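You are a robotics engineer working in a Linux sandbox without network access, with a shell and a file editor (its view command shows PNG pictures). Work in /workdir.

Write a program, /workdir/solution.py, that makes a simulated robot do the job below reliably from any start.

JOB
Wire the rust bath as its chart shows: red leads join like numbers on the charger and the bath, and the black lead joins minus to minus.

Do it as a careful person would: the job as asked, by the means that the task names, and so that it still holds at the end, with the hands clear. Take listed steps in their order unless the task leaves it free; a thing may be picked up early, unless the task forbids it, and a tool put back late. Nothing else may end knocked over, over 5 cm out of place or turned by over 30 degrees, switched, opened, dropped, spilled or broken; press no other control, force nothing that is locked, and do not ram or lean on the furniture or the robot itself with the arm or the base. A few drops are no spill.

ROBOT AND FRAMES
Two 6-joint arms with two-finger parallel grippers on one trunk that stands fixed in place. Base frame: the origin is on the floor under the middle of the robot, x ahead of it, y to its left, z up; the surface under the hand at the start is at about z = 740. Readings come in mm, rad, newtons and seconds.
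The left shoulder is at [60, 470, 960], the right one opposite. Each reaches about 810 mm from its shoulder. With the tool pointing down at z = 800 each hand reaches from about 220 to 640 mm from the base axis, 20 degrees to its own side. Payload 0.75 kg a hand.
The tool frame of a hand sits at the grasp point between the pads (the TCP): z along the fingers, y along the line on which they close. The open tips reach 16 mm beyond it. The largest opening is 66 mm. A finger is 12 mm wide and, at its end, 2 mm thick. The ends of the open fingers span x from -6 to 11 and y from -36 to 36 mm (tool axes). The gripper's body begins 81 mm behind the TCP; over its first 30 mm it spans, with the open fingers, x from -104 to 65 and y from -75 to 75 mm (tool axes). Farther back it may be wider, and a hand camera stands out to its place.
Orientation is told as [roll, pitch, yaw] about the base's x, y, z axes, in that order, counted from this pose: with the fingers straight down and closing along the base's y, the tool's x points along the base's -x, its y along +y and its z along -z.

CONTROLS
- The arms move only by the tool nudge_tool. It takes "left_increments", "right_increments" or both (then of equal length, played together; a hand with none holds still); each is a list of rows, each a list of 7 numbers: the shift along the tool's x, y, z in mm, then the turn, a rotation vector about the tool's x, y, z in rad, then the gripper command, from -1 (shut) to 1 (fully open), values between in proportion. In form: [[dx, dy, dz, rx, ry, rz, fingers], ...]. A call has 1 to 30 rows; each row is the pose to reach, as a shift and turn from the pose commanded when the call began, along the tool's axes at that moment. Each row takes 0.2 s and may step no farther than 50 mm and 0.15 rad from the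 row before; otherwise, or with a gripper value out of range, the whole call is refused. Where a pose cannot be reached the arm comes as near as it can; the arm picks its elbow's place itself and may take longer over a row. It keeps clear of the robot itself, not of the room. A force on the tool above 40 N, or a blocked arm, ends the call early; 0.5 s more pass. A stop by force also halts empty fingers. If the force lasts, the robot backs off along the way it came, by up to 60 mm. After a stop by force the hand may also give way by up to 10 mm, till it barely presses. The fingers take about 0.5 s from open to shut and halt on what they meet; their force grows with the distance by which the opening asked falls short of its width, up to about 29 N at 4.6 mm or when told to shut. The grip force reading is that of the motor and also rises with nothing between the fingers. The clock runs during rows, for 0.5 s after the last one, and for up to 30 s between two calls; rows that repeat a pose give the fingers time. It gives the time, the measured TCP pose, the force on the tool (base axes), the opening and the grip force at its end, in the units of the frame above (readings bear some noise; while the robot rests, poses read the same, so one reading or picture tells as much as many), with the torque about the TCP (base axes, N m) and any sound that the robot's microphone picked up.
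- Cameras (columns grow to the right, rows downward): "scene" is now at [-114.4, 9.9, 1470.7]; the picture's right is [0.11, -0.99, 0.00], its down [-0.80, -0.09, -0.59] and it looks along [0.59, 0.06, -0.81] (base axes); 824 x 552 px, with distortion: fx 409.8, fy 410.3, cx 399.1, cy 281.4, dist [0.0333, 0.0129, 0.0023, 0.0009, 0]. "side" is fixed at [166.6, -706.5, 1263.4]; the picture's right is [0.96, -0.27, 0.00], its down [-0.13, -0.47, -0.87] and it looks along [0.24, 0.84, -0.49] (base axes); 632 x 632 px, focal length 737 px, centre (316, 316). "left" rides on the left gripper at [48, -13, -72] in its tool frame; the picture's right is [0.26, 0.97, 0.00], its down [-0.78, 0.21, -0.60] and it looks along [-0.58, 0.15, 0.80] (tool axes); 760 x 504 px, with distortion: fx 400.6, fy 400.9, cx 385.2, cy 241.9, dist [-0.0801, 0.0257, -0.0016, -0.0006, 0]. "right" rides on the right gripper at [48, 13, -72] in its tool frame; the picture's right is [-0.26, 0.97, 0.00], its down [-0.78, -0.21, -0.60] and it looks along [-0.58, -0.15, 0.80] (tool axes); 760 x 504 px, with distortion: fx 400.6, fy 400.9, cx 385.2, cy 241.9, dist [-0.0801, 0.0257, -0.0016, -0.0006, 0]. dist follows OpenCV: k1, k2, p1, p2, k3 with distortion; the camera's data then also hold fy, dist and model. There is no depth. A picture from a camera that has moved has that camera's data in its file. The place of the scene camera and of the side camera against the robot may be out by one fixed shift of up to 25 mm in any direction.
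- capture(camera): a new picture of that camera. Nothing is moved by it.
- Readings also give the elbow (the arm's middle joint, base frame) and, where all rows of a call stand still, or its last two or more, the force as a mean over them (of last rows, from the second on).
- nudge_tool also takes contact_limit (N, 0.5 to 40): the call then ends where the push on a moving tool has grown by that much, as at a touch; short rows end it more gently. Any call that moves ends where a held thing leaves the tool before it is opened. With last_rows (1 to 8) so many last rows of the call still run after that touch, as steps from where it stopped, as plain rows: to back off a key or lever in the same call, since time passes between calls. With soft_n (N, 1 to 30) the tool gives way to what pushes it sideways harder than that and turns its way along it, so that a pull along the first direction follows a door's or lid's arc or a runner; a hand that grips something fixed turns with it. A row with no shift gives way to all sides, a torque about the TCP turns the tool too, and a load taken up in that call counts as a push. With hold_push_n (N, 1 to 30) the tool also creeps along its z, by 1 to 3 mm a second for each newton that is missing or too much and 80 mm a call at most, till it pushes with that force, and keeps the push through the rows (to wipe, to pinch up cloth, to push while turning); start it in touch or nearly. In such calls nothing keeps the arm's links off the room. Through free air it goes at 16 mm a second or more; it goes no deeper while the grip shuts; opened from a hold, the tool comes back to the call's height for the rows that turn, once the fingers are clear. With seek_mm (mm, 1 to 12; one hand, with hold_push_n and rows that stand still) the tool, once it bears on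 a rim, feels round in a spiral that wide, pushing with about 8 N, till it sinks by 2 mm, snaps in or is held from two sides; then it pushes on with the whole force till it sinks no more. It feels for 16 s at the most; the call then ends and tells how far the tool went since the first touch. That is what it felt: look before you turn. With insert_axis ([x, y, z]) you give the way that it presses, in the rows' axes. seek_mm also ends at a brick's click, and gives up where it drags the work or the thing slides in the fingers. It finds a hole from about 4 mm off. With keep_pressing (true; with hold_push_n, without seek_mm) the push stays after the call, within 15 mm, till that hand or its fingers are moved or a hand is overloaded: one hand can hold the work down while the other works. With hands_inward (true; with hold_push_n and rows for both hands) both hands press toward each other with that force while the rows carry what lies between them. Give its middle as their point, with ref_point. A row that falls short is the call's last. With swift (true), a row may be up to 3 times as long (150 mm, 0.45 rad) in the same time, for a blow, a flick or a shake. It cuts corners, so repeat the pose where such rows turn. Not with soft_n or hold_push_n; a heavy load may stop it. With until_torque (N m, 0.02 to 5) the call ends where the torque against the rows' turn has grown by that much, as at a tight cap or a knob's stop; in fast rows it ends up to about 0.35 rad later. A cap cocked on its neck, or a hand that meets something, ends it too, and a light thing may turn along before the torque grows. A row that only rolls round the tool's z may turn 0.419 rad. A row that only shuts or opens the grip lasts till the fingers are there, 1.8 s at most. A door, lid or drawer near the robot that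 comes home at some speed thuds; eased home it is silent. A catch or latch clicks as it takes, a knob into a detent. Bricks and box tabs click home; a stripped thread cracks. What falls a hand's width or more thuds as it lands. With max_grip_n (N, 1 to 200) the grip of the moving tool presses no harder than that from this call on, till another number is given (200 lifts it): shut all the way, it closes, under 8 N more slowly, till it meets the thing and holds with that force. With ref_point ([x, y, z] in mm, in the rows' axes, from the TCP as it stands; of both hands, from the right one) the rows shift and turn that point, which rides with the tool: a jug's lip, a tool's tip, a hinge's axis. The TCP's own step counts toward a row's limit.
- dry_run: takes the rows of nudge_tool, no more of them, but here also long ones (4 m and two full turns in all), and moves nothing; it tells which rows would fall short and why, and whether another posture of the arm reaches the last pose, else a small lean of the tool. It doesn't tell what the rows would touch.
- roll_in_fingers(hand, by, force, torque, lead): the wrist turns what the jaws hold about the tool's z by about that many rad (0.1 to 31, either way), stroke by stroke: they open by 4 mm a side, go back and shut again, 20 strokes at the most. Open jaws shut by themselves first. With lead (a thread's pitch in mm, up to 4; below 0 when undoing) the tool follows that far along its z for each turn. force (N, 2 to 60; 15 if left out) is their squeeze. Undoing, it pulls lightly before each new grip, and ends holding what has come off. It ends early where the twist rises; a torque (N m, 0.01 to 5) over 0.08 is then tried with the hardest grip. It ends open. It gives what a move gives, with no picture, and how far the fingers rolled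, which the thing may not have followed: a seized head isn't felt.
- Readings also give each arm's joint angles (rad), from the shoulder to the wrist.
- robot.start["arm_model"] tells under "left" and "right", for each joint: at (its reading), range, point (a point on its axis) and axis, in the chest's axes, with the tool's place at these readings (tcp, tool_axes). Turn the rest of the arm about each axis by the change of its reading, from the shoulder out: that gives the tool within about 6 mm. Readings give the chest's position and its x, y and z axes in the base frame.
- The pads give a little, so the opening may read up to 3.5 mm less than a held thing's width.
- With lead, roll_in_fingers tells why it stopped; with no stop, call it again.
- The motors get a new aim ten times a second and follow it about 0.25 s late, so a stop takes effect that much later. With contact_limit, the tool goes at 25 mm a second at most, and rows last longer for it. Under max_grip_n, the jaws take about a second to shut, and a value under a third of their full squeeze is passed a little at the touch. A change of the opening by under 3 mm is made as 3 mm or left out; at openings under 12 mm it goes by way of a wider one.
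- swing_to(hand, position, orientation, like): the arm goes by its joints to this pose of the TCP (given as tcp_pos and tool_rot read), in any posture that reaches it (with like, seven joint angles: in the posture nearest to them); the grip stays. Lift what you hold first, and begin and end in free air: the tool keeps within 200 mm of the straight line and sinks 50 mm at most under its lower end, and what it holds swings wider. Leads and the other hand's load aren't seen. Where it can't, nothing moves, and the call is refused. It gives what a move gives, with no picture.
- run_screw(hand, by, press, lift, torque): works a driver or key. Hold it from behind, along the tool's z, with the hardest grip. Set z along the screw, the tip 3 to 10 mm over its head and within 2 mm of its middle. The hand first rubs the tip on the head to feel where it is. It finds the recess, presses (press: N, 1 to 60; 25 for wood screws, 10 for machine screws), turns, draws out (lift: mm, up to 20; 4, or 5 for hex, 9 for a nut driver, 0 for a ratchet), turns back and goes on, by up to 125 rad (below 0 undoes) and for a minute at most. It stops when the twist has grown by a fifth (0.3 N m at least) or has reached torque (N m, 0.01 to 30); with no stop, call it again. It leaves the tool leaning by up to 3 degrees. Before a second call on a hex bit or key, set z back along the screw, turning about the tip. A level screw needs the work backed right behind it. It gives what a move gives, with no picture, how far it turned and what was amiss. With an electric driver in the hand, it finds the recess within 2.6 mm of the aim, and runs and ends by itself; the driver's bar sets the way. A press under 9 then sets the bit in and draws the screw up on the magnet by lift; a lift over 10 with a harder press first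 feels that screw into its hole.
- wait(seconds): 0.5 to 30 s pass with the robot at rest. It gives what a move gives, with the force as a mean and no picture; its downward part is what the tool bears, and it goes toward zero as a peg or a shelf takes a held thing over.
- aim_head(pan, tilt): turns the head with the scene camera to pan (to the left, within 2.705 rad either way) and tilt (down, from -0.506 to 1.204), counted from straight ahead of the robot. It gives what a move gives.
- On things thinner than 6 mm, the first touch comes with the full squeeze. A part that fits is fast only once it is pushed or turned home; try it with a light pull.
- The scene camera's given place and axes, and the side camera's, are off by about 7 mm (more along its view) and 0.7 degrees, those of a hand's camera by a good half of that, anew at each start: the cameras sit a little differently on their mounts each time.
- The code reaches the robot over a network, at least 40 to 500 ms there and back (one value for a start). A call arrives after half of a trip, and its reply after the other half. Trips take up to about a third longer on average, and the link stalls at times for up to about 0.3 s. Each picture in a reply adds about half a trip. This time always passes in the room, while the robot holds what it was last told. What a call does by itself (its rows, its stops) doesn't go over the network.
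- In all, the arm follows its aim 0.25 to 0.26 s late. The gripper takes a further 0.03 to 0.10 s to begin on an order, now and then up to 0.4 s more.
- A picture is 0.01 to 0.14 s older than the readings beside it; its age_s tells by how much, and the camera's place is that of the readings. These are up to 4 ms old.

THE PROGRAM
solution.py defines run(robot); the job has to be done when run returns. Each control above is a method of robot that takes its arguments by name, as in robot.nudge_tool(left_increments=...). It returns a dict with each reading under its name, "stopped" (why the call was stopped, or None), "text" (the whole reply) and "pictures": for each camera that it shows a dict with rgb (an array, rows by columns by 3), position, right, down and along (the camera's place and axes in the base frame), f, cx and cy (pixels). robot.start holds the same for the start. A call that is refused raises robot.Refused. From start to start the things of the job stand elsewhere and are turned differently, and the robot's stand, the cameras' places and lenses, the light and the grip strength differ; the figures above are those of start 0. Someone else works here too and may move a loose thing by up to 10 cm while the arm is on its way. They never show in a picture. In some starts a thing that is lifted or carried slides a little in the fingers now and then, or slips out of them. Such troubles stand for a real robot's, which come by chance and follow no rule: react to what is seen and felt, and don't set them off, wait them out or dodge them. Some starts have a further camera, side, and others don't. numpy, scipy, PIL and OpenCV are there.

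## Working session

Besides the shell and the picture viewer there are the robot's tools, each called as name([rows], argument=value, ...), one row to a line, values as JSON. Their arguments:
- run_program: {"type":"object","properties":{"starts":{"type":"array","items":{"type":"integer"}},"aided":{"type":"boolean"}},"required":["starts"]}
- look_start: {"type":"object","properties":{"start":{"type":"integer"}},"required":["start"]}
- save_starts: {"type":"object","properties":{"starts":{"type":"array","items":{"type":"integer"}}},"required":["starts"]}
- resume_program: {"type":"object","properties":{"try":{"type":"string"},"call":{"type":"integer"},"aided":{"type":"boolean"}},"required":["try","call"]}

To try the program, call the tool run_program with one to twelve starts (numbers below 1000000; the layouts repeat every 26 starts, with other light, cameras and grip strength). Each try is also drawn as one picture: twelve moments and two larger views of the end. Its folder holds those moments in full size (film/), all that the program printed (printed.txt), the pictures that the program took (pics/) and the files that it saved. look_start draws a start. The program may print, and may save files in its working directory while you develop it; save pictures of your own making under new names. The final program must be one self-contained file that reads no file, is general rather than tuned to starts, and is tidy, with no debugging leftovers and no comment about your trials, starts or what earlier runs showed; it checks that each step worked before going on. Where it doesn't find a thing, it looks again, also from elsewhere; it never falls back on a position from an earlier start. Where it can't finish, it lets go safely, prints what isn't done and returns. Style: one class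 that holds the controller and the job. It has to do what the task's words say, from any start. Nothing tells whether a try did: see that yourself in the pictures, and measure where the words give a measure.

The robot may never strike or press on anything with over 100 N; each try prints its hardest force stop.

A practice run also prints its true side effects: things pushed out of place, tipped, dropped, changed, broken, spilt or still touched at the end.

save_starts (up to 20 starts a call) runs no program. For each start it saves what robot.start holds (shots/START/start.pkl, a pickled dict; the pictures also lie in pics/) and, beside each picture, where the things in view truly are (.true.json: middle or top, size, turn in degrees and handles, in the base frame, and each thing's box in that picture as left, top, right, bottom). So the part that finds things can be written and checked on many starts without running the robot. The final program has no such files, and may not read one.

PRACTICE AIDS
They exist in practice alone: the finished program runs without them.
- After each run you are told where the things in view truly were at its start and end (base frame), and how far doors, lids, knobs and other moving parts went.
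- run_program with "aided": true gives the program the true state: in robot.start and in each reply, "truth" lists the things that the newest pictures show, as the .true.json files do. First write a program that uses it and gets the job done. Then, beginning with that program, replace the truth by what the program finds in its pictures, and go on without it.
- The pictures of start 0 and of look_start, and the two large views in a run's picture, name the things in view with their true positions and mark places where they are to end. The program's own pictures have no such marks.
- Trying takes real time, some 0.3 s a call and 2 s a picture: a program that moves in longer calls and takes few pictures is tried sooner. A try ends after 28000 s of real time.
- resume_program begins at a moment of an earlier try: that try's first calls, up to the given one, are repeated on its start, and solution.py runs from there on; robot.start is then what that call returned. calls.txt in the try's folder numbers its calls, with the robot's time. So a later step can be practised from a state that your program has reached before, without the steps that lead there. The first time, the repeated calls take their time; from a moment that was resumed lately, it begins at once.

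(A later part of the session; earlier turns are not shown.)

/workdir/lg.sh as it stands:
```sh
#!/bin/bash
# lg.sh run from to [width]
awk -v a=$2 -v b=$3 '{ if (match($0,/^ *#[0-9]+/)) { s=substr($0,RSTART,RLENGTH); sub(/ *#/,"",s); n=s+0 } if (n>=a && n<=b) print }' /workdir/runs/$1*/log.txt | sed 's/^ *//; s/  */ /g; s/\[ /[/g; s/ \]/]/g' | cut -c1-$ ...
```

run_program(starts=[2,4,22,9,6,3], aided=true)

```text
start 2: the program ran to its end; ended at 1440 s after 998 calls; force stops 0; side effects: none; picture: runs/036_start2/film.png
truly, at the start (base frame, mm): red lead middle [279.0, -82.0, 743.0]; red banana plug middle [270.0, 187.0, 747.0], turned -179.0 degrees; red banana plug middle [289.0, -351.0, 747.0], turned -180.0 degrees; red lead middle [333.0, -105.0, 743.0]; red banana plug middle [332.0, 164.0, 747.0], turned 179.0 degrees; red banana plug middle [334.0, -374.0, 747.0], turned 178.0 degrees; red lead middle [402.0, -73.0, 743.0]; red banana plug middle [402.0, 196.0, 747.0], turned -180.0 degrees; red banana plug middle [402.0, -342.0, 747.0], turned 180.0 degrees; red lead middle [442.0, -100.0, 743.0]; red banana plug middle [447.0, 169.0, 747.0], turned 178.0 degrees; red banana plug middle [437.0, -369.0, 747.0], turned 177.0 degrees; black lead middle [369.0, -70.0, 743.0]; black banana plug middle [369.0, 199.0, 747.0], turned -180.0 degrees; black banana plug middle [369.0, -339.0, 747.0], turned 180.0 degrees; blue charger middle [582.0, 60.0, 780.0], turned -88.0 degrees
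truly, at the end (base frame, mm): red lead middle [544.0, -13.0, 855.0]; red banana plug middle [562.0, 135.0, 832.0], turned -8.0 degrees; red banana plug middle [605.0, -108.0, 857.0], turned 160.0 degrees; red lead middle [502.0, -37.0, 837.0]; red banana plug middle [563.0, 97.0, 831.0], turned -10.0 degrees; red banana plug middle [515.0, -114.0, 857.0], turned -169.0 degrees; red lead middle [540.0, -130.0, 860.0]; red banana plug middle [565.0, 59.0, 831.0], turned -16.0 degrees; red banana plug middle [617.0, -280.0, 857.0], turned 39.0 degrees; red lead middle [500.0, -129.0, 861.0]; red banana plug middle [566.0, 22.0, 831.0], turned -37.0 degrees; red banana plug middle [527.0, -286.0, 857.0], turned 12.0 degrees; black lead middle [535.0, -153.0, 860.0]; black banana plug middle [568.0, -16.0, 831.0], turned -37.0 degrees; black banana plug middle [536.0, -199.0, 857.0], turned 162.0 degrees; grey rust bath middle [557.0, -198.0, 793.0], turned -86.0 degrees
all five leads are plugged in mishaps 3

start 4: the program ran to its end; ended at 1427 s after 1106 calls; force stops 0; side effects: none; picture: runs/036_start4/film.png
truly, at the start (base frame, mm): red lead middle [288.0, 45.0, 743.0]; red banana plug middle [304.0, 313.0, 747.0], turned 175.0 degrees; red banana plug middle [273.0, -224.0, 747.0], turned 175.0 degrees; red lead middle [336.0, 75.0, 743.0]; red banana plug middle [336.0, 344.0, 747.0], turned -180.0 degrees; red banana plug middle [336.0, -194.0, 747.0], turned 180.0 degrees; red lead middle [402.0, 77.0, 743.0]; red banana plug middle [402.0, 346.0, 747.0], turned -180.0 degrees; red banana plug middle [402.0, -192.0, 747.0], turned 180.0 degrees; red lead middle [453.0, 59.0, 743.0]; red banana plug middle [469.0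, 329.0, 747.0], turned 170.0 degrees; red banana plug middle [481.0, -209.0, 747.0], turned 177.0 degrees; black lead middle [369.0, 80.0, 743.0]; black banana plug middle [369.0, 349.0, 747.0], turned -180.0 degrees; black banana plug middle [369.0, -189.0, 747.0], turned 180.0 degrees; blue charger middle [586.0, 212.0, 780.0], turned -85.0 degrees
truly, at the end (base frame, mm): red lead middle [559.0, 121.0, 886.0]; red banana plug middle [561.0, 286.0, 832.0], turned 4.0 degrees; red banana plug middle [597.0, 55.0, 858.0], turned 94.0 degrees; red lead middle [526.0, 118.0, 857.0]; red banana plug middle [564.0, 248.0, 831.0], turned -4.0 degrees; red banana plug middle [507.0, 54.0, 857.0], turned -176.0 degrees; red lead middle [533.0, 31.0, 871.0]; red banana plug middle [568.0, 210.0, 831.0], turned -7.0 degrees; red banana plug middle [598.0, -117.0, 857.0], turned -134.0 degrees; red lead middle [519.0, 3.0, 874.0]; red banana plug middle [572.0, 172.0, 832.0], turned -30.0 degrees; red banana plug middle [508.0, -117.0, 857.0], turned 91.0 degrees; black lead middle [529.0, 13.0, 874.0]; black banana plug middle [576.0, 135.0, 831.0], turned -58.0 degrees; black banana plug middle [523.0, -31.0, 857.0], turned 47.0 degrees; grooved sheave middle [565.0, -565.0, 748.0], turned -90.0 degrees
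all five leads are plugged in mishaps 0

start 22: the program ran to its end; ended at 1340 s after 970 calls; force stops 0; side effects: none; picture: runs/036_start22/film.png
truly, at the start (base frame, mm): red lead middle [298.0, -24.0, 743.0]; red banana plug middle [300.0, 245.0, 747.0], turned 178.0 degrees; red banana plug middle [297.0, -293.0, 747.0], turned 178.0 degrees; red lead middle [336.0, -25.0, 743.0]; red banana plug middle [336.0, 244.0, 747.0], turned -180.0 degrees; red banana plug middle [336.0, -294.0, 747.0], turned 180.0 degrees; red lead middle [402.0, -23.0, 743.0]; red banana plug middle [402.0, 246.0, 747.0], turned -180.0 degrees; red banana plug middle [402.0, -292.0, 747.0], turned 180.0 degrees; red lead middle [435.0, -15.0, 743.0]; red banana plug middle [435.0, 254.0, 747.0], turned -180.0 degrees; red banana plug middle [435.0, -284.0, 747.0], turned 180.0 degrees; black lead middle [369.0, -20.0, 743.0]; black banana plug middle [369.0, 249.0, 747.0], turned -180.0 degrees; black banana plug middle [369.0, -289.0, 747.0], turned 180.0 degrees; blue charger middle [557.0, 125.0, 780.0], turned -71.0 degrees
truly, at the end (base frame, mm): red lead middle [503.0, 24.0, 889.0]; red banana plug middle [516.0, 191.0, 832.0], turned 4.0 degrees; red banana plug middle [597.0, -57.0, 857.0], turned -122.0 degrees; red lead middle [512.0, -4.0, 866.0]; red banana plug middle [528.0, 155.0, 831.0], turned 4.0 degrees; red banana plug middle [507.0, -62.0, 857.0], turned 137.0 degrees; red lead middle [542.0, -60.0, 865.0]; red banana plug middle [541.0, 119.0, 831.0], turned 18.0 degrees; red banana plug middle [606.0, -229.0, 858.0], turned 57.0 degrees; red lead middle [503.0, -81.0, 859.0]; red banana plug middle [553.0, 83.0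, 831.0], turned -15.0 degrees; red banana plug middle [515.0, -234.0, 858.0], turned 177.0 degrees; black lead middle [505.0, -103.0, 855.0]; black banana plug middle [566.0, 48.0, 831.0], turned -20.0 degrees; black banana plug middle [526.0, -147.0, 857.0], turned 115.0 degrees; grey rust bath middle [548.0, -146.0, 793.0], turned -87.0 degrees
all five leads are plugged in mishaps 0

start 9: the program ran to its end; ended at 1082 s after 826 calls; force stops 0; side effects: none; picture: runs/036_start9/film.png
truly, at the start (base frame, mm): red lead middle [295.0, 57.0, 743.0]; red banana plug middle [303.0, 325.0, 747.0], turned 177.0 degrees; red banana plug middle [288.0, -212.0, 747.0], turned 176.0 degrees; red lead middle [331.0, 30.0, 743.0]; red banana plug middle [337.0, 299.0, 747.0], turned 177.0 degrees; red banana plug middle [326.0, -239.0, 747.0], turned 177.0 degrees; red lead middle [402.0, 27.0, 743.0]; red banana plug middle [402.0, 296.0, 747.0], turned -180.0 degrees; red banana plug middle [402.0, -242.0, 747.0], turned 180.0 degrees; red lead middle [435.0, 35.0, 743.0]; red banana plug middle [435.0, 304.0, 747.0], turned -180.0 degrees; red banana plug middle [435.0, -234.0, 747.0], turned 180.0 degrees; black lead middle [367.0, 31.0, 743.0]; black banana plug middle [370.0, 300.0, 747.0], turned 178.0 degrees; black banana plug middle [364.0, -238.0, 747.0], turned 177.0 degrees; blue charger middle [525.0, 168.0, 780.0], turned -90.0 degrees
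truly, at the end (base frame, mm): red lead middle [635.0, 135.0, 893.0]; red banana plug middle [508.0, 244.0, 831.0], turned 3.0 degrees; red banana plug middle [610.0, 14.0, 857.0], turned -172.0 degrees; red lead middle [497.0, 55.0, 846.0]; red banana plug middle [508.0, 206.0, 831.0], turned -10.0 degrees; red banana plug middle [520.0, 15.0, 857.0], turned -176.0 degrees; red lead middle [517.0, -22.0, 846.0]; red banana plug middle [508.0, 168.0, 831.0], turned -4.0 degrees; red banana plug middle [607.0, -158.0, 858.0], turned 113.0 degrees; red lead middle [490.0, -29.0, 842.0]; red banana plug middle [508.0, 130.0, 832.0], turned -33.0 degrees; red banana plug middle [517.0, -157.0, 857.0], turned -179.0 degrees; black lead middle [586.0, -38.0, 878.0]; black banana plug middle [508.0, 92.0, 831.0], turned 2.0 degrees; black banana plug middle [534.0, -71.0, 858.0], turned 155.0 degrees; grooved sheave middle [565.0, -615.0, 748.0], turned -90.0 degrees
all five leads are plugged in mishaps 0

start 6: the program ran to its end; ended at 1445 s after 1164 calls; force stops 0; side effects: none; picture: runs/036_start6/film.png
truly, at the start (base frame, mm): red lead middle [238.0, -7.0, 743.0]; red banana plug middle [240.0, 262.0, 747.0], turned 178.0 degrees; red banana plug middle [236.0, -276.0, 747.0], turned 178.0 degrees; red lead middle [280.0, -34.0, 743.0]; red banana plug middle [274.0, 235.0, 747.0], turned 180.0 degrees; red banana plug middle [286.0, -303.0, 747.0], turned 179.0 degrees; red lead middle [352.0, -23.0, 743.0]; red banana plug middle [352.0, 246.0, 747.0], turned -180.0 degrees; red banana plug middle [352.0, -292.0, 747.0], turned 180.0 degrees; red lead middle [422.0, -28.0, 743.0]; red banana plug middle [431.0, 241.0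, 747.0], turned 177.0 degrees; red banana plug middle [413.0, -297.0, 747.0], turned 176.0 degrees; black lead middle [319.0, -20.0, 743.0]; black banana plug middle [319.0, 249.0, 747.0], turned -180.0 degrees; black banana plug middle [319.0, -289.0, 747.0], turned 180.0 degrees; blue charger middle [533.0, 120.0, 780.0], turned -90.0 degrees
truly, at the end (base frame, mm): red lead middle [495.0, 34.0, 865.0]; red banana plug middle [517.0, 196.0, 831.0], turned -8.0 degrees; red banana plug middle [598.0, -35.0, 858.0], turned -140.0 degrees; red lead middle [488.0, 11.0, 862.0]; red banana plug middle [517.0, 159.0, 831.0], turned -12.0 degrees; red banana plug middle [508.0, -32.0, 861.0], turned 161.0 degrees; red lead middle [528.0, -60.0, 866.0]; red banana plug middle [516.0, 121.0, 831.0], turned -10.0 degrees; red banana plug middle [593.0, -207.0, 857.0], turned 115.0 degrees; red lead middle [503.0, -97.0, 871.0]; red banana plug middle [516.0, 83.0, 831.0], turned -37.0 degrees; red banana plug middle [503.0, -204.0, 857.0], turned 133.0 degrees; black lead middle [483.0, -77.0, 845.0]; black banana plug middle [516.0, 44.0, 831.0], turned 4.0 degrees; black banana plug middle [521.0, -118.0, 857.0], turned 159.0 degrees; grooved sheave middle [515.0, -665.0, 748.0], turned -90.0 degrees
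all five leads are plugged in mishaps 1

start 3: the program ran to its end; ended at 1698 s after 1066 calls; force stops 0; side effects: none; picture: runs/036_start3/film.png
truly, at the start (base frame, mm): red lead middle [286.0, 76.0, 743.0]; red banana plug middle [300.0, 344.0, 747.0], turned 176.0 degrees; red banana plug middle [272.0, -193.0, 747.0], turned 175.0 degrees; red lead middle [336.0, 75.0, 743.0]; red banana plug middle [336.0, 344.0, 747.0], turned -180.0 degrees; red banana plug middle [336.0, -194.0, 747.0], turned 180.0 degrees; red lead middle [402.0, 77.0, 743.0]; red banana plug middle [402.0, 346.0, 747.0], turned -180.0 degrees; red banana plug middle [402.0, -192.0, 747.0], turned 180.0 degrees; red lead middle [435.0, 85.0, 743.0]; red banana plug middle [435.0, 354.0, 747.0], turned -180.0 degrees; red banana plug middle [435.0, -184.0, 747.0], turned 180.0 degrees; black lead middle [369.0, 80.0, 743.0]; black banana plug middle [369.0, 349.0, 747.0], turned -180.0 degrees; black banana plug middle [369.0, -189.0, 747.0], turned 180.0 degrees; grey rust bath middle [545.0, -32.0, 793.0], turned -90.0 degrees
truly, at the end (base frame, mm): red lead middle [528.0, 114.0, 870.0]; red banana plug middle [510.0, 294.0, 832.0], turned -3.0 degrees; red banana plug middle [600.0, 55.0, 857.0], turned 62.0 degrees; red lead middle [488.0, 114.0, 852.0]; red banana plug middle [510.0, 256.0, 832.0], turned -8.0 degrees; red banana plug middle [510.0, 55.0, 857.0], turned -168.0 degrees; red lead middle [526.0, 33.0, 871.0]; red banana plug middle [510.0, 217.0, 832.0], turned -9.0 degrees; red banana plug middle [599.0, -117.0, 857.0], turned 158.0 degrees; red lead middle [495.0, 47.0, 839.0]; red banana plug middle [511.0, 180.0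, 831.0], turned -3.0 degrees; red banana plug middle [509.0, -117.0, 857.0], turned -68.0 degrees; black lead middle [521.0, 48.0, 850.0]; black banana plug middle [511.0, 142.0, 831.0], turned -21.0 degrees; black banana plug middle [525.0, -31.0, 857.0], turned -24.0 degrees; grooved sheave middle [565.0, -565.0, 748.0], turned -90.0 degrees
all five leads are plugged in mishaps 1
```

```bash
cd /workdir; python3 ev.py 036 | cut -c1-330; for d in runs/036_start*; do echo -n "$d: "; awk '/^ *held True/ {s=$NF} /^ *insert/ {printf " %s%s:s%d", substr($2,1,1),substr($3,1,1),s} /^ *approach/ {printf "@%d",$4*57.3}' $d/log.txt; echo; done
```

```text
== runs/036_start2
#4 charger minus: TlK[384 203] Icminus#36 p SNAP z831
#72 charger 4: TlR[461 173] Ic4#103 p SNAP z831
#143 charger 3: TlR[417 200] Ic3#161 p SNAP z831
#200 charger 2: TlR[348 168] Ic2#219 p SNAP z831
#256 charger 1: TlR[286 191] Ic1#273 p SNAP z832
#311 bath 2: TrR[375 -243] Ib2#351 p SNAP z857
#390 bath 1: TrR[349 -189] Ib1#410 sweep p SNAP z857
#476 bath minus: search pickrK[448 -138] !!#489 the plug is no longer under the hand
#493 bath minus: TrK[420 -86] !!#549 the plug does not take its place in the finge put_back pull_out lay
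#572 bath minus: TrK[342 -126] Ibminus#608 sweep p SNAP z857
#672 bath 3: TrR[410 -282] Ib3#707 p shove pull_out !!#765 the right arm was stopped: stopped in row 12  put_back pull_out lay
#797 bath 3: TrR[294 -252] Ib3#835 p SNAP z857
#876 bath 4: search pickrR[479 -338] lay
#915 bath 4: TrR[389 -291] Ib4#955 p SNAP z857 all five leads are plugged in
== runs/036_start22
#4 charger minus: TlK[350 248] Icminus#41 p p shove SNAP z831
#108 charger 4: TlR[415 253] Ic4#144 p p pull_out p p SNAP z831
#241 charger 3: TlR[382 245] Ic3#277 p p pull_out p SNAP z831
#353 charger 2: TlR[318 242] Ic2#371 p p pull_out p SNAP z831
#451 charger 1: TlR[282 243] Ic1#467 p SNAP z832
#507 bath 2: TrR[326 -189] Ib2#541 sweep p SNAP z857
#601 bath 1: TrR[318 -151] Ib1#637 p shove pull_out shove SNAP z857
#715 bath minus: TrK[342 -264] Ibminus#751 p p SNAP z857
#804 bath 3: TrR[375 -246] Ib3#839 p SNAP z858
#881 bath 4: pickrR[419 -263] lay
#910 bath 4: TrR[347 -232] Ib4#927 p SNAP z858 all five leads are plugged in
== runs/036_start3
#4 charger minus: TlK[395 338] Icminus#34 p SNAP z831
#77 charger 4: picklR[462 342] lay
#109 charger 4: TlR[381 301] Ic4#144 p p pull_out p SNAP z831
#217 charger 3: TlR[428 334] Ic3#247 p SNAP z832
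#288 charger 2: TlR[358 334] Ic2#308 p shove SNAP z832
#368 charger 1: TlR[326 333] Ic1#387 p SNAP z832
#428 bath 2: TrR[384 -103] Ib2#468 sweep p shove pull_out sweep p SNAP z857
#611 bath 1: TlR[343 -61] Ib1#629 sweep p p shove SNAP z857
#727 bath minus: TrK[403 -195] !!#744 the plug slipped out of the fingers
#748 bath minus: TrK[403 -194] Ibminus#778 sweep p SNAP z857
#840 bath 3: TrR[429 -176] Ib3#871 p SNAP z857
#909 bath 4: rake
#928 bath 4: pickrR[452 -174] lay
#966 bath 4: TrR[380 -152] Ib4#1001 sweep p SNAP z857 all five leads are plugged in
== runs/036_start4
#4 charger minus: TlK[379 364] Icminus#42 p SNAP z831
#84 charger 4: TlR[481 343] Ic4#118 p shove SNAP z832
#175 charger 3: TlR[412 360] Ic3#191 p SNAP z831
#229 charger 2: TlR[345 358] Ic2#269 p SNAP z831
#304 charger 1: TlR[313 327] Ic1#321 p shove pull_out sweep p p pull_out sweep p shove pull_out sweep p shove SNAP z832
#586 bath 2: TrR[367 -91] Ib2#619 p SNAP z857
#659 bath 1: TlR[338 -13] Ib1#691 p p pull_out sweep p shove SNAP z858
#813 bath minus: TrK[360 -199] Ibminus#849 sweep p p SNAP z857
#926 bath 3: TrR[416 -125] Ib3#956 p SNAP z857
#999 bath 4: pickrR[471 -170] lay
#1029 bath 4: TrR[376 -111] Ib4#1066 p SNAP z857 all five leads are plugged in
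== runs/036_start6
#4 charger minus: TlK[350 240] Icminus#41 p SNAP z831
#81 charger 4: TlR[465 232] Ic4#113 p p pull_out p SNAP z831
#186 charger 3: TlR[384 237] Ic3#206 p SNAP z831
#242 charger 2: TlR[304 226] Ic2#264 p SNAP z831
#303 charger 1: TlR[270 254] Ic1#337 p SNAP z831
#373 bath 2: TrR[354 -203] Ib2#407 sweep p p shove pull_out shove z860
#524 bath 1: TrR[330 -154] Ib1#560 p SNAP z858
#599 bath minus: TrK[336 -305] Ibminus#617 p shove pull_out sweep p p pull_out sweep p shove pull_out sweep p shove pull_out !!#877 the plug does not go home put_back pull_out lay
#901 bath minus: TrK[332 -268] Ibminus#935 sweep p SNAP z857
#996 bath 3: TrR[377 -262] Ib3#1033 p p SNAP z857
#1087 bath 4: TrR[435 -314] Ib4#1122 p SNAP z857 all five leads are plugged in
== runs/036_start9
#4 charger minus: TlK[383 305] Icminus#39 p SNAP z831
#78 charger 4: TlR[450 309] Ic4#113 p SNAP z832
#154 charger 3: TlR[416 301] Ic3#185 p SNAP z831
#223 charger 2: TlR[348 302] Ic2#240 p SNAP z831
#281 charger 1: TlR[314 332] Ic1#298 p SNAP z831
#336 bath 2: TrR[362 -156] Ib2#373 p p shove SNAP z857
#446 bath 1: TrR[338 -97] Ib1#483 p pull_out p shove SNAP z857
#569 bath minus: TrK[366 -258] Ibminus#605 p SNAP z858
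#647 bath 3: TrR[412 -226] Ib3#683 p p SNAP z858
#737 bath 4: TrR[448 -271] Ib4#776 p shove SNAP z857 all five leads are plugged in
runs/036_start2:  cm:s61@-20 c4:s60@-4 c3:s52@2 c2:s54@2 c1:s54@2 b2:s67@2 b1:s50@-5 bm:s57@2 b3:s56@-12 b3:s54@-10 b4:s62@-10
runs/036_start22:  cm:s58@-2 c4:s57@20 c3:s59@20 c2:s49@13 c1:s49@12 b2:s53@0 b1:s57@68 bm:s56@1 b3:s55@-13 b4:s51@-3
runs/036_start3:  cm:s56@0 c4:s57@0 c3:s56@0 c2:s57@0 c1:s56@7 b2:s49@29 b1:s48@-53 bm:s61@0 b3:s51@0 b4:s49@-1
runs/036_start4:  cm:s63@-53 c4:s60@5 c3:s51@5 c2:s62@5 c1:s51@5 b2:s61@22 b1:s59@-67 bm:s58@1 b3:s50@1 b4:s66@1
runs/036_start6:  cm:s55@0 c4:s54@0 c3:s54@0 c2:s54@0 c1:s56@0 b2:s56@-2 b1:s56@65 bm:s54@-1 bm:s59@-1 b3:s55@-24 b4:s56@-1
runs/036_start9:  cm:s54@0 c4:s50@0 c3:s57@0 c2:s53@0 c1:s54@0 b2:s55@13 b1:s56@59 bm:s61@0 b3:s57@0 b4:s51@-1
```

```bash
cd /workdir && ./lg.sh 036_start6 415 522 170 | grep -v "^dev\|^held False" | cut -c1-150
```

```text
#415 pic right true [463.0, -43.0, 911.0] tilt 13 yaw 158.0
= True
#416 t499 r 3 m[480. -44.4 900.] -> [481.3 -43.6 900.8] F [-0. 0. 2.] w 13.4 
sight right bath 2 6 15
#417 pic right true [483.0, -39.0, 888.0] tilt 1 yaw 158.0
= True
= -0.04
touch bath 2 -0.04
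#418 t501 r 3 c[501.6 -43.2 896.4] -> [501.7 -42.8 895.3] F [-3. -3. 0.] w 13.4 
lower right [501.6 -43.2 887.4] R[-1. -3. -57.] 2
#419 t502 r 2 c[501.6 -43.2 893.4] -> [502.4 -43.1 895.2] F [-3. -5. 1.] w 13.4 
#420 t502 r 2 c[501.6 -43.2 890.9] -> [501.9 -43.7 891.6] F [1. 2. 1.] w 13.4 
#421 t504 r 2 c[501.6 -43.2 888.4] -> [502. -44.3 887.] F [-1. -1. 0.] w 13.4 
#422 t504 r 2 c[501.6 -43.2 885.9] -> [502.2 -42.3 885.4] F [-3. -5. 1.] w 13.4 
#423 t506 r 2 c[501.6 -43.2 883.4] -> [502. -41.8 885.3] F [-1. 0. 5.] w 13.4 
#424 t506 r 2 c[501.6 -43.2 880.9] -> [501.8 -41.4 885.5] F [-1. -2. 5.] w 13.4 
= -1.88
#425 t508 r 2 c[501.8 -41.4 885.5] F3 -> [502. -41.4 885.5] F [-2. -5. 6.] w 13.4 
sound bath 2
sight right bath 2 2 6
#426 pic right true [503.0, -37.0, 873.0] tilt 2 yaw 158.0
held True 0.71 0.65 [1.7 -0.6 12.8] slant 58.2
= True
= sounded [3.3 -0.1 6.9] hindered
sweep bath 2 -0.04 1
#427 t510 r 6 c[506.2 -47.7 885.5] F1 -> [502.2 -41.6 885.4] F [1. 6. 3.] w 13.4 
#428 t511 r 4 c[501. -46.1 885.5] F1 -> [501.6 -44. 885.4] F [2. 6. 1.] w 13.4 
#429 t512 r 4 c[497.3 -42.1 885.5] F1 -> [498.6 -42.9 885.5] F [-1. -4. 1.] w 13.4 
#430 t513 r 3 c[496.2 -36.8 885.5] F1 -> [498.2 -38. 885.4] F [-1. -5. 3.] w 13.4 
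#431 t515 r 3 c[497.8 -31.6 885.5] F1 -> [498.7 -31.8 885.3] F [-3. -6. 3.] w 13.4 
#432 t516 r 3 c[501.8 -27.9 885.5] F1 -> [501.6 -27.5 885.2] F [-4. -5. 3.] w 13.4 
#433 t517 r 3 c[507.1 -26.7 885.5] F1 -> [504.9 -25.2 885.] F [-3. -4. 3.] w 13.4 
#434 t518 r 3 c[512.3 -28.4 885.5] F1 -> [510.1 -25.2 885.] F [-4. -4. 3.] w 13.4 
#435 t520 r 5 c[516. -32.4 885.5] F1 -> [513.1 -26.9 884.9] F [1. 4. 0.] w 13.4 
#436 t521 r 5 c[517.1 -37.7 885.5] F1 -> [513.2 -31.1 884.9] F [3. 6. 2.] w 13.4 
#437 t523 r 5 c[515.5 -42.8 885.5] F1 -> [512.2 -35.8 885.] F [2. 5. 2.] w 13.4 
#438 t524 r 5 c[511.5 -46.5 885.5] F1 -> [509.9 -42.2 885.3] F [4. 6. 2.] w 13.4 
#439 t526 r 4 c[506.2 -47.7 885.5] F1 -> [507.1 -45.8 885.4] F [4. 4. 2.] w 13.4 
#440 t527 r 3 c[501. -46.1 885.5] F1 -> [503.7 -46.6 885.4] F [4. 4. 3.] w 13.4 
touch bath 2 -0.04
#441 t528 r 2 c[503.7 -46.6 894.5] -> [502.4 -45.1 886.6] F [1. 0. -2.] w 13.4 
#442 t529 r 2 c[506.4 -43.7 894.5] -> [507. -45.2 893.1] F [-0. 0. -2.] w 13.4 
lower right [506.4 -43.7 885.5] R[-1. -3. -57.] 2
#443 t530 r 3 c[506.4 -43.7 891.5] -> [506.8 -43.2 894.8] F [-2. -3. 1.] w 13.4 
#444 t531 r 2 c[506.4 -43.7 889.] -> [505.7 -42.8 892.1] F [0. 1. 2.] w 13.4 
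#445 t532 r 2 c[506.4 -43.7 886.5] -> [506.6 -43.8 887.9] F [-3. -4. 1.] w 13.4 
#446 t533 r 2 c[506.4 -43.7 884.] -> [507.2 -43.6 885.7] F [-0. 1. 1.] w 13.4 
#447 t534 r 2 c[506.4 -43.7 881.5] -> [507.2 -43.6 885.5] F [-2. -0. 4.] w 13.4 
= -0.02
#448 t535 r 2 c[507.2 -43.6 885.5] F3 -> [507.4 -43.5 885.5] F [-0. -0. 7.] w 13.4 
sound bath 2
sight right bath 2 2 6
#449 pic right true [509.0, -39.0, 873.0] tilt 2 yaw 158.0
held True 0.63 0.60 [2.2 -0.4 11.1] slant 57.7
= True
= sounded [3.4 -0. 6.5] hindered
#450 t536 r 3 c[507.4 -43.5 894.5] -> [506.5 -45.5 888.] F [2. 4. -2.] w 13.4 
#451 t538 r 2 c[506.9 -37.7 894.5] -> [508.9 -36.9 902.5] F [-2. -2. 0.] w 13.4 
#452 t538 r 2 c[506.9 -37.7 894.5] -> [506.6 -36.8 895.] F [-1. 0. 1.] w 13.4 
lower right [506.9 -37.7 885.5] R[-1. -2. -58.] 2
#453 t540 r 2 c[506.9 -37.7 891.5] -> [506. -37.6 891.8] F [0. 1. 0.] w 13.4 
#454 t540 r 2 c[506.9 -37.7 889.] -> [507. -37.2 888.8] F [-2. -4. 1.] w 13.4 
#455 t541 r 2 c[506.9 -37.7 886.5] -> [507.3 -38.3 885.4] F [-0. -0. 0.] w 13.4 
#456 t542 r 2 c[506.9 -37.7 884.] -> [507.3 -38.4 885.2] F [-1. -0. 3.] w 13.4 
#457 t543 r 2 c[506.9 -37.7 881.5] -> [507.3 -38.3 885.2] F [-2. 0. 4.] w 13.4 
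= -0.25
press 848.66
pivot 0
#458 t545 r 3 c[507.3 -38.3 885.2] F5 -> [507.2 -38.2 885.1] F [-1. 2. 12.] w 13.4 
#459 t546 r 2 c[507.4 -38.3 885.1] F7 -> [507.2 -38.2 885.1] F [-3. -1. 12.] w 13.4 
#460 t547 r 3 c[507.5 -38.3 885.1] F10 -> [507.3 -38.5 885.2] F [-1. -3. 14.] w 13.4 
#461 t548 r 3 c[507.3 -38.5 885.2] -> [507.6 -38.3 885.3] F [-0. 0. 3.] w 13.4 
= 0.09
pivot 0
sound bath 2 0
sight right bath 2 2 6
#462 pic right true [509.0, -33.0, 873.0] tilt 3 yaw 157.0
held True 0.68 0.42 [3.2 -0.4 11.6] slant 57.4
= True
= sounded [4.6 0.1 5.8] hindered
#463 t549 r 3 c[507.6 -38.3 895.3] -> [506.8 -38.5 886.7] F [-0. 1. -2.] w 13.4 
#464 t550 r 2 c[507. -36.8 895.3] -> [507.2 -37.7 894.7] F [-0. -0. -3.] w 13.4 
lower right [507. -36.8 886.3] R[-1. -2. -58.] 2
#465 t552 r 3 c[507. -36.8 892.3] -> [507.3 -37.5 893.8] F [1. 2. 1.] w 13.4 
#466 t552 r 2 c[507. -36.8 889.8] -> [507.2 -35.8 895.8] F [-2. -4. 1.] w 13.4 
#467 t554 r 2 c[507. -36.8 887.3] -> [507.2 -35. 891.] F [-1. 0. 1.] w 13.4 
#468 t554 r 2 c[507. -36.8 884.8] -> [506.1 -38.2 884.2] F [-2. -2. 1.] w 13.4 
#469 t556 r 2 c[507. -36.8 882.3] -> [506.4 -37.7 884.2] F [-3. -5. 1.] w 13.4 
#470 t556 r 2 c[507. -36.8 879.8] -> [506.8 -37. 884.3] F [-7. -7. 4.] w 13.4 
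= -1.96
press 848.83
pivot 0
#471 t558 r 3 c[506.8 -37. 884.3] F5 -> [506.9 -36.9 884.3] F [-4. -2. 7.] w 13.4 
#472 t559 r 4 c[506.9 -36.9 884.3] F7 -> [507. -37. 884.3] F [-2. -1. 13.] w 13.4 
#473 t560 r 3 c[507. -37.1 884.3] F10 -> [505.8 -37.6 876.3] F [4. 4. 7.] w 13.4 
#474 t562 r 5 c[507.2 -36.9 876.3] F10 -> [505.7 -37.2 874.8] F [-2. -4. 11.] w 13.4 
#475 t564 r 7 c[506.9 -37.3 874.8] F12 -> [506.4 -38.4 874.2] F [6. 7. 10.] w 13.4 
#476 t566 r 9 c[507.2 -36.9 874.2] F15 -> [505.6 -37.1 873.7] F [-0. -4. 16.] w 13.4 
#477 t568 r 7 c[506.9 -37.3 873.7] F17 -> [506.3 -38.3 873.3] F [5. 5. 15.] w 13.4 
#478 t571 r 9 c[507.2 -36.9 873.3] F20 -> [506. -37.2 872.3] F [-4. -4. 21.] w 13.4 
#479 t572 r 5 c[506. -37.2 872.3] -> [505.7 -36.9 872.2] F [0. 1. 5.] w 13.4 
= 14.07
shove
#480 t574 r 3 -> [505.5 -36.9 872.1] F [-1. -1. 0.] w 21.5 {'max_grip_n': 200.0} 
#481 t576 r 5 c[504.4 -37.9 901.8] -> [502.7 -38.5 895.] F [2. 6. -2.] w 21.5 
#482 t577 r 2 c[504.4 -37.9 901.8] -> [505.8 -37.8 903.2] F [0. 0. -2.] w 21.5 
#483 t578 r 2 c[504.4 -37.9 901.8] -> [505. -37.4 902.1] F [2. 5. -2.] w 21.5 
#484 t581 r 3 -> [503.9 -38. 900.8] F [2. 1. 1.] w 5.8 {'max_grip_n': 5.0} 
#485 t583 r 7 c[503.9 -38. 900.8] F4 -> [503.7 -38.4 901.2] F [3. 2. 2.] w 5.8 
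#486 t584 r 3 c[503.9 -38. 901.2] F8 -> [503.8 -38.1 901.1] F [-0. -5. 5.] w 5.8 
#487 t585 r 3 c[503.9 -38. 901.1] F8 -> [503.9 -38. 900.8] F [3. 3. 8.] w 5.8 
#488 t587 r 5 c[503.9 -38. 900.8] F14 -> [502.5 -38.3 895.] F [-0. 1. 13.] w 7.4 
#489 t588 r 5 c[503.9 -38. 895.] F20 -> [502.4 -38.2 894.9] F [-1. -1. 18.] w 7.4 
#490 t590 r 4 c[503.9 -38. 894.9] F25 -> [502.4 -38.3 894.9] F [-1. -4. 24.] w 7.4 
#491 t591 r 4 c[503.9 -38. 894.9] F29 -> [502.5 -38.2 894.4] F [-1. -2. 27.] w 7.3 
#492 t592 r 3 c[503.9 -38. 894.4] F32 -> [502.1 -38.4 893.9] F [-0. 0. 30.] w 7.3 
#493 t594 r 7 c[502.1 -38.4 893.9] -> [501.6 -37.5 894.2] F [-2. -0. 3.] w 7.2 
pull_out
#494 t596 r 3 -> [501.6 -37.5 894.3] F [-1. -1. 1.] w 22.2 {'max_grip_n': 200.0} 
#495 t597 r 3 c[499.5 -38. 877.1] -> [501.5 -36.6 885.7] F [1. 1. 0.] w 22.2 
#496 t598 r 2 c[499.5 -38. 877.1] -> [499.8 -38.5 877.2] F [1. 0. 1.] w 22.2 
#497 t599 r 3 -> [499.7 -37.9 877.2] F [0. -0. 3.] w 13.6 {'max_grip_n': 200.0} 
#498 t601 r 8 c[499.7 -38.6 881.2] F-2 -> [499.9 -38.4 877.3] F [3. 6. -3.] w 13.6 
#499 t604 r 8 c[499.8 -37.2 881.3] F-5 -> [498.3 -37.5 878.1] F [-2. -4. -7.] w 13.6 
#500 t606 r 9 c[499.7 -38.6 882.1] F-8 -> [500. -38.6 878.1] F [1. 3. -6.] w 13.6 
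#501 t608 r 8 c[499.8 -37.2 882.1] F-11 -> [503.9 -39.9 888.7] F [-2. -7. -9.] w 13.6 
#502 t611 r 11 c[499.7 -38.6 892.7] F-14 -> [501.8 -36.3 878.6] F [9. 14. -9.] w 13.6 
#503 t614 r 10 c[499.8 -37.2 882.6] F-17 -> [506.1 -37.5 901.4] F [-3. -7. -10.] w 13.7 
#504 t614 r 2 c[506.1 -37.5 901.4] -> [498.6 -35. 879.7] F [1. 8. -6.] w 13.6 
= False
shove
#505 t616 r 3 -> [504.9 -39.1 892.] F [3. 6. -3.] w 21.8 {'max_grip_n': 200.0} 
#506 t617 r 3 c[504.4 -37.9 901.8] -> [498.2 -35.4 890.7] F [0. -0. -0.] w 21.6 
#507 t618 r 2 c[504.4 -37.9 901.8] -> [502.7 -37.3 892.2] F [2. 4. -2.] w 21.6 
#508 t619 r 2 c[504.4 -37.9 901.8] -> [504.9 -38. 900.1] F [3. 3. -1.] w 21.6 
#509 t622 r 3 -> [504.8 -37.3 902.3] F [2. 3. -1.] w 5.3 {'max_grip_n': 5.0} 
#510 t624 r 6 c[504.8 -37.3 902.3] F4 -> [504.7 -37.4 902.4] F [-2. -2. 2.] w 5.3 
#511 t626 r 5 c[504.8 -37.3 902.4] F8 -> [504.1 -37.5 901.6] F [3. 4. 8.] w 5.5 
#512 t627 r 2 c[504.8 -37.3 901.6] F8 -> [503.9 -37.5 901.4] F [2. 2. 8.] w 5.6 
#513 t628 r 5 c[504.8 -37.3 901.4] F14 -> [502.3 -37.6 896.7] F [2. 0. 13.] w 7.2 
#514 t630 r 6 c[504.8 -37.3 896.7] F20 -> [502.6 -37.6 896.3] F [1. 3. 19.] w 7.2 
#515 t632 r 4 c[504.8 -37.3 896.3] F25 -> [502.7 -37.8 895.5] F [-2. -1. 21.] w 7.3 
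#516 t633 r 4 c[504.8 -37.3 895.5] F29 -> [502.9 -37.8 894.7] F [1. 2. 27.] w 7.3 
#517 t635 r 5 c[504.8 -37.3 894.7] F32 -> [502.8 -38. 894.7] F [3. 1. 29.] w 7.3 
#518 t637 r 7 c[502.8 -38. 894.7] -> [502.5 -37.5 894.7] F [1. 1. 3.] w 7.3 
gap
#519 pic right true [505.0, -32.0, 860.0] tilt 2 yaw 160.0
= 0 
#520 t638 r 3 -> [502.2 -38. 894.2] F [0. 1. -0.] w 26.3 {'max_grip_n': 200.0} 
#521 t640 r 5 c[474.2 -36.8 910.2] -> [475.9 -37.2 911.9] F [3. 5. -2.] w 26.3 
#522 t641 r 3 m[432.3 -35.1 984.2] -> [432.6 -36.4 984.8] F [2. 4. -1.] w 26.3 
survey
```

```bash
cd /workdir && ls && wc -l vis.py dev.py geo.py ctl.py debug.py && cp ctl.py ctl_v8.py && cat build.py
```

```text
a0.txt
a1.txt
an1.py
an2.py
an3.py
an4.py
an5.py
an6.py
appr.pkl
base.py
build.py
cal_f.py
camlib.py
chk.py
cov.pkl
ctl.py
ctl_v1.py
ctl_v2.py
ctl_v3.py
ctl_v4.py
ctl_v5.py
ctl_v6.py
ctl_v7.py
dbg.py
debug.py
dev.py
dev_v7.py
devfits.pkl
dr.py
ds.py
e1.py
e10.py
e11.py
e2.py
e3.py
e4.py
e5.py
e6.py
e7.py
e8.py
e9.py
ed1.py
ed2.py
ed3.py
ed4.py
ed5.py
ed6.py
ed7.py
ed8.py
ed9.py
edit.py
ev.py
geo.py
geo_v7.py
ins.py
kin.py
layouts.pkl
ld.py
lg.sh
lib.py
montage.py
mounts.pkl
ov.py
pics
pr.py
pr2.py
prep.py
pushes.py
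rep.py
runs
sc.py
sh.py
shots
showrun.py
solution.py
stands.pkl
start0
t0.py
t1.py
t10.py
t11.py
t12.py
t13.py
t14.py
t15.py
t16.py
t17.py
t18.py
t19.py
t2.py
t20.py
t21.py
t22.py
t23.py
t24.py
t25.py
t26.py
t27.py
t28.py
t3.py
t4.py
t5.py
t6.py
t7.py
t8.py
t9.py
tk.py
tr.py
v
vis.py
vis_v7.py
worlds.pkl
x0.py
x1.py
x2.py
x3.py
x4.py
x5.py
xb.sh
  326 vis.py
  135 dev.py
   75 geo.py
 1030 ctl.py
  110 debug.py
 1676 total
import sys
parts=[open('vis.py').read(), open('dev.py').read().replace('from vis import *\n\n\n',''), open('geo.py').read(), open('ctl.py').read()]
s='\n\n'.join(p.strip('\n')+'\n' for p in parts)
open('lib.py','w').write(s)
extra=''.join('\n'+a+'\n' for a in sys.argv[1:] if a!='final')
open('solution.py','w').write(s+(open('debug.py').read()+extra if 'final' not in sys.argv else ''))
```

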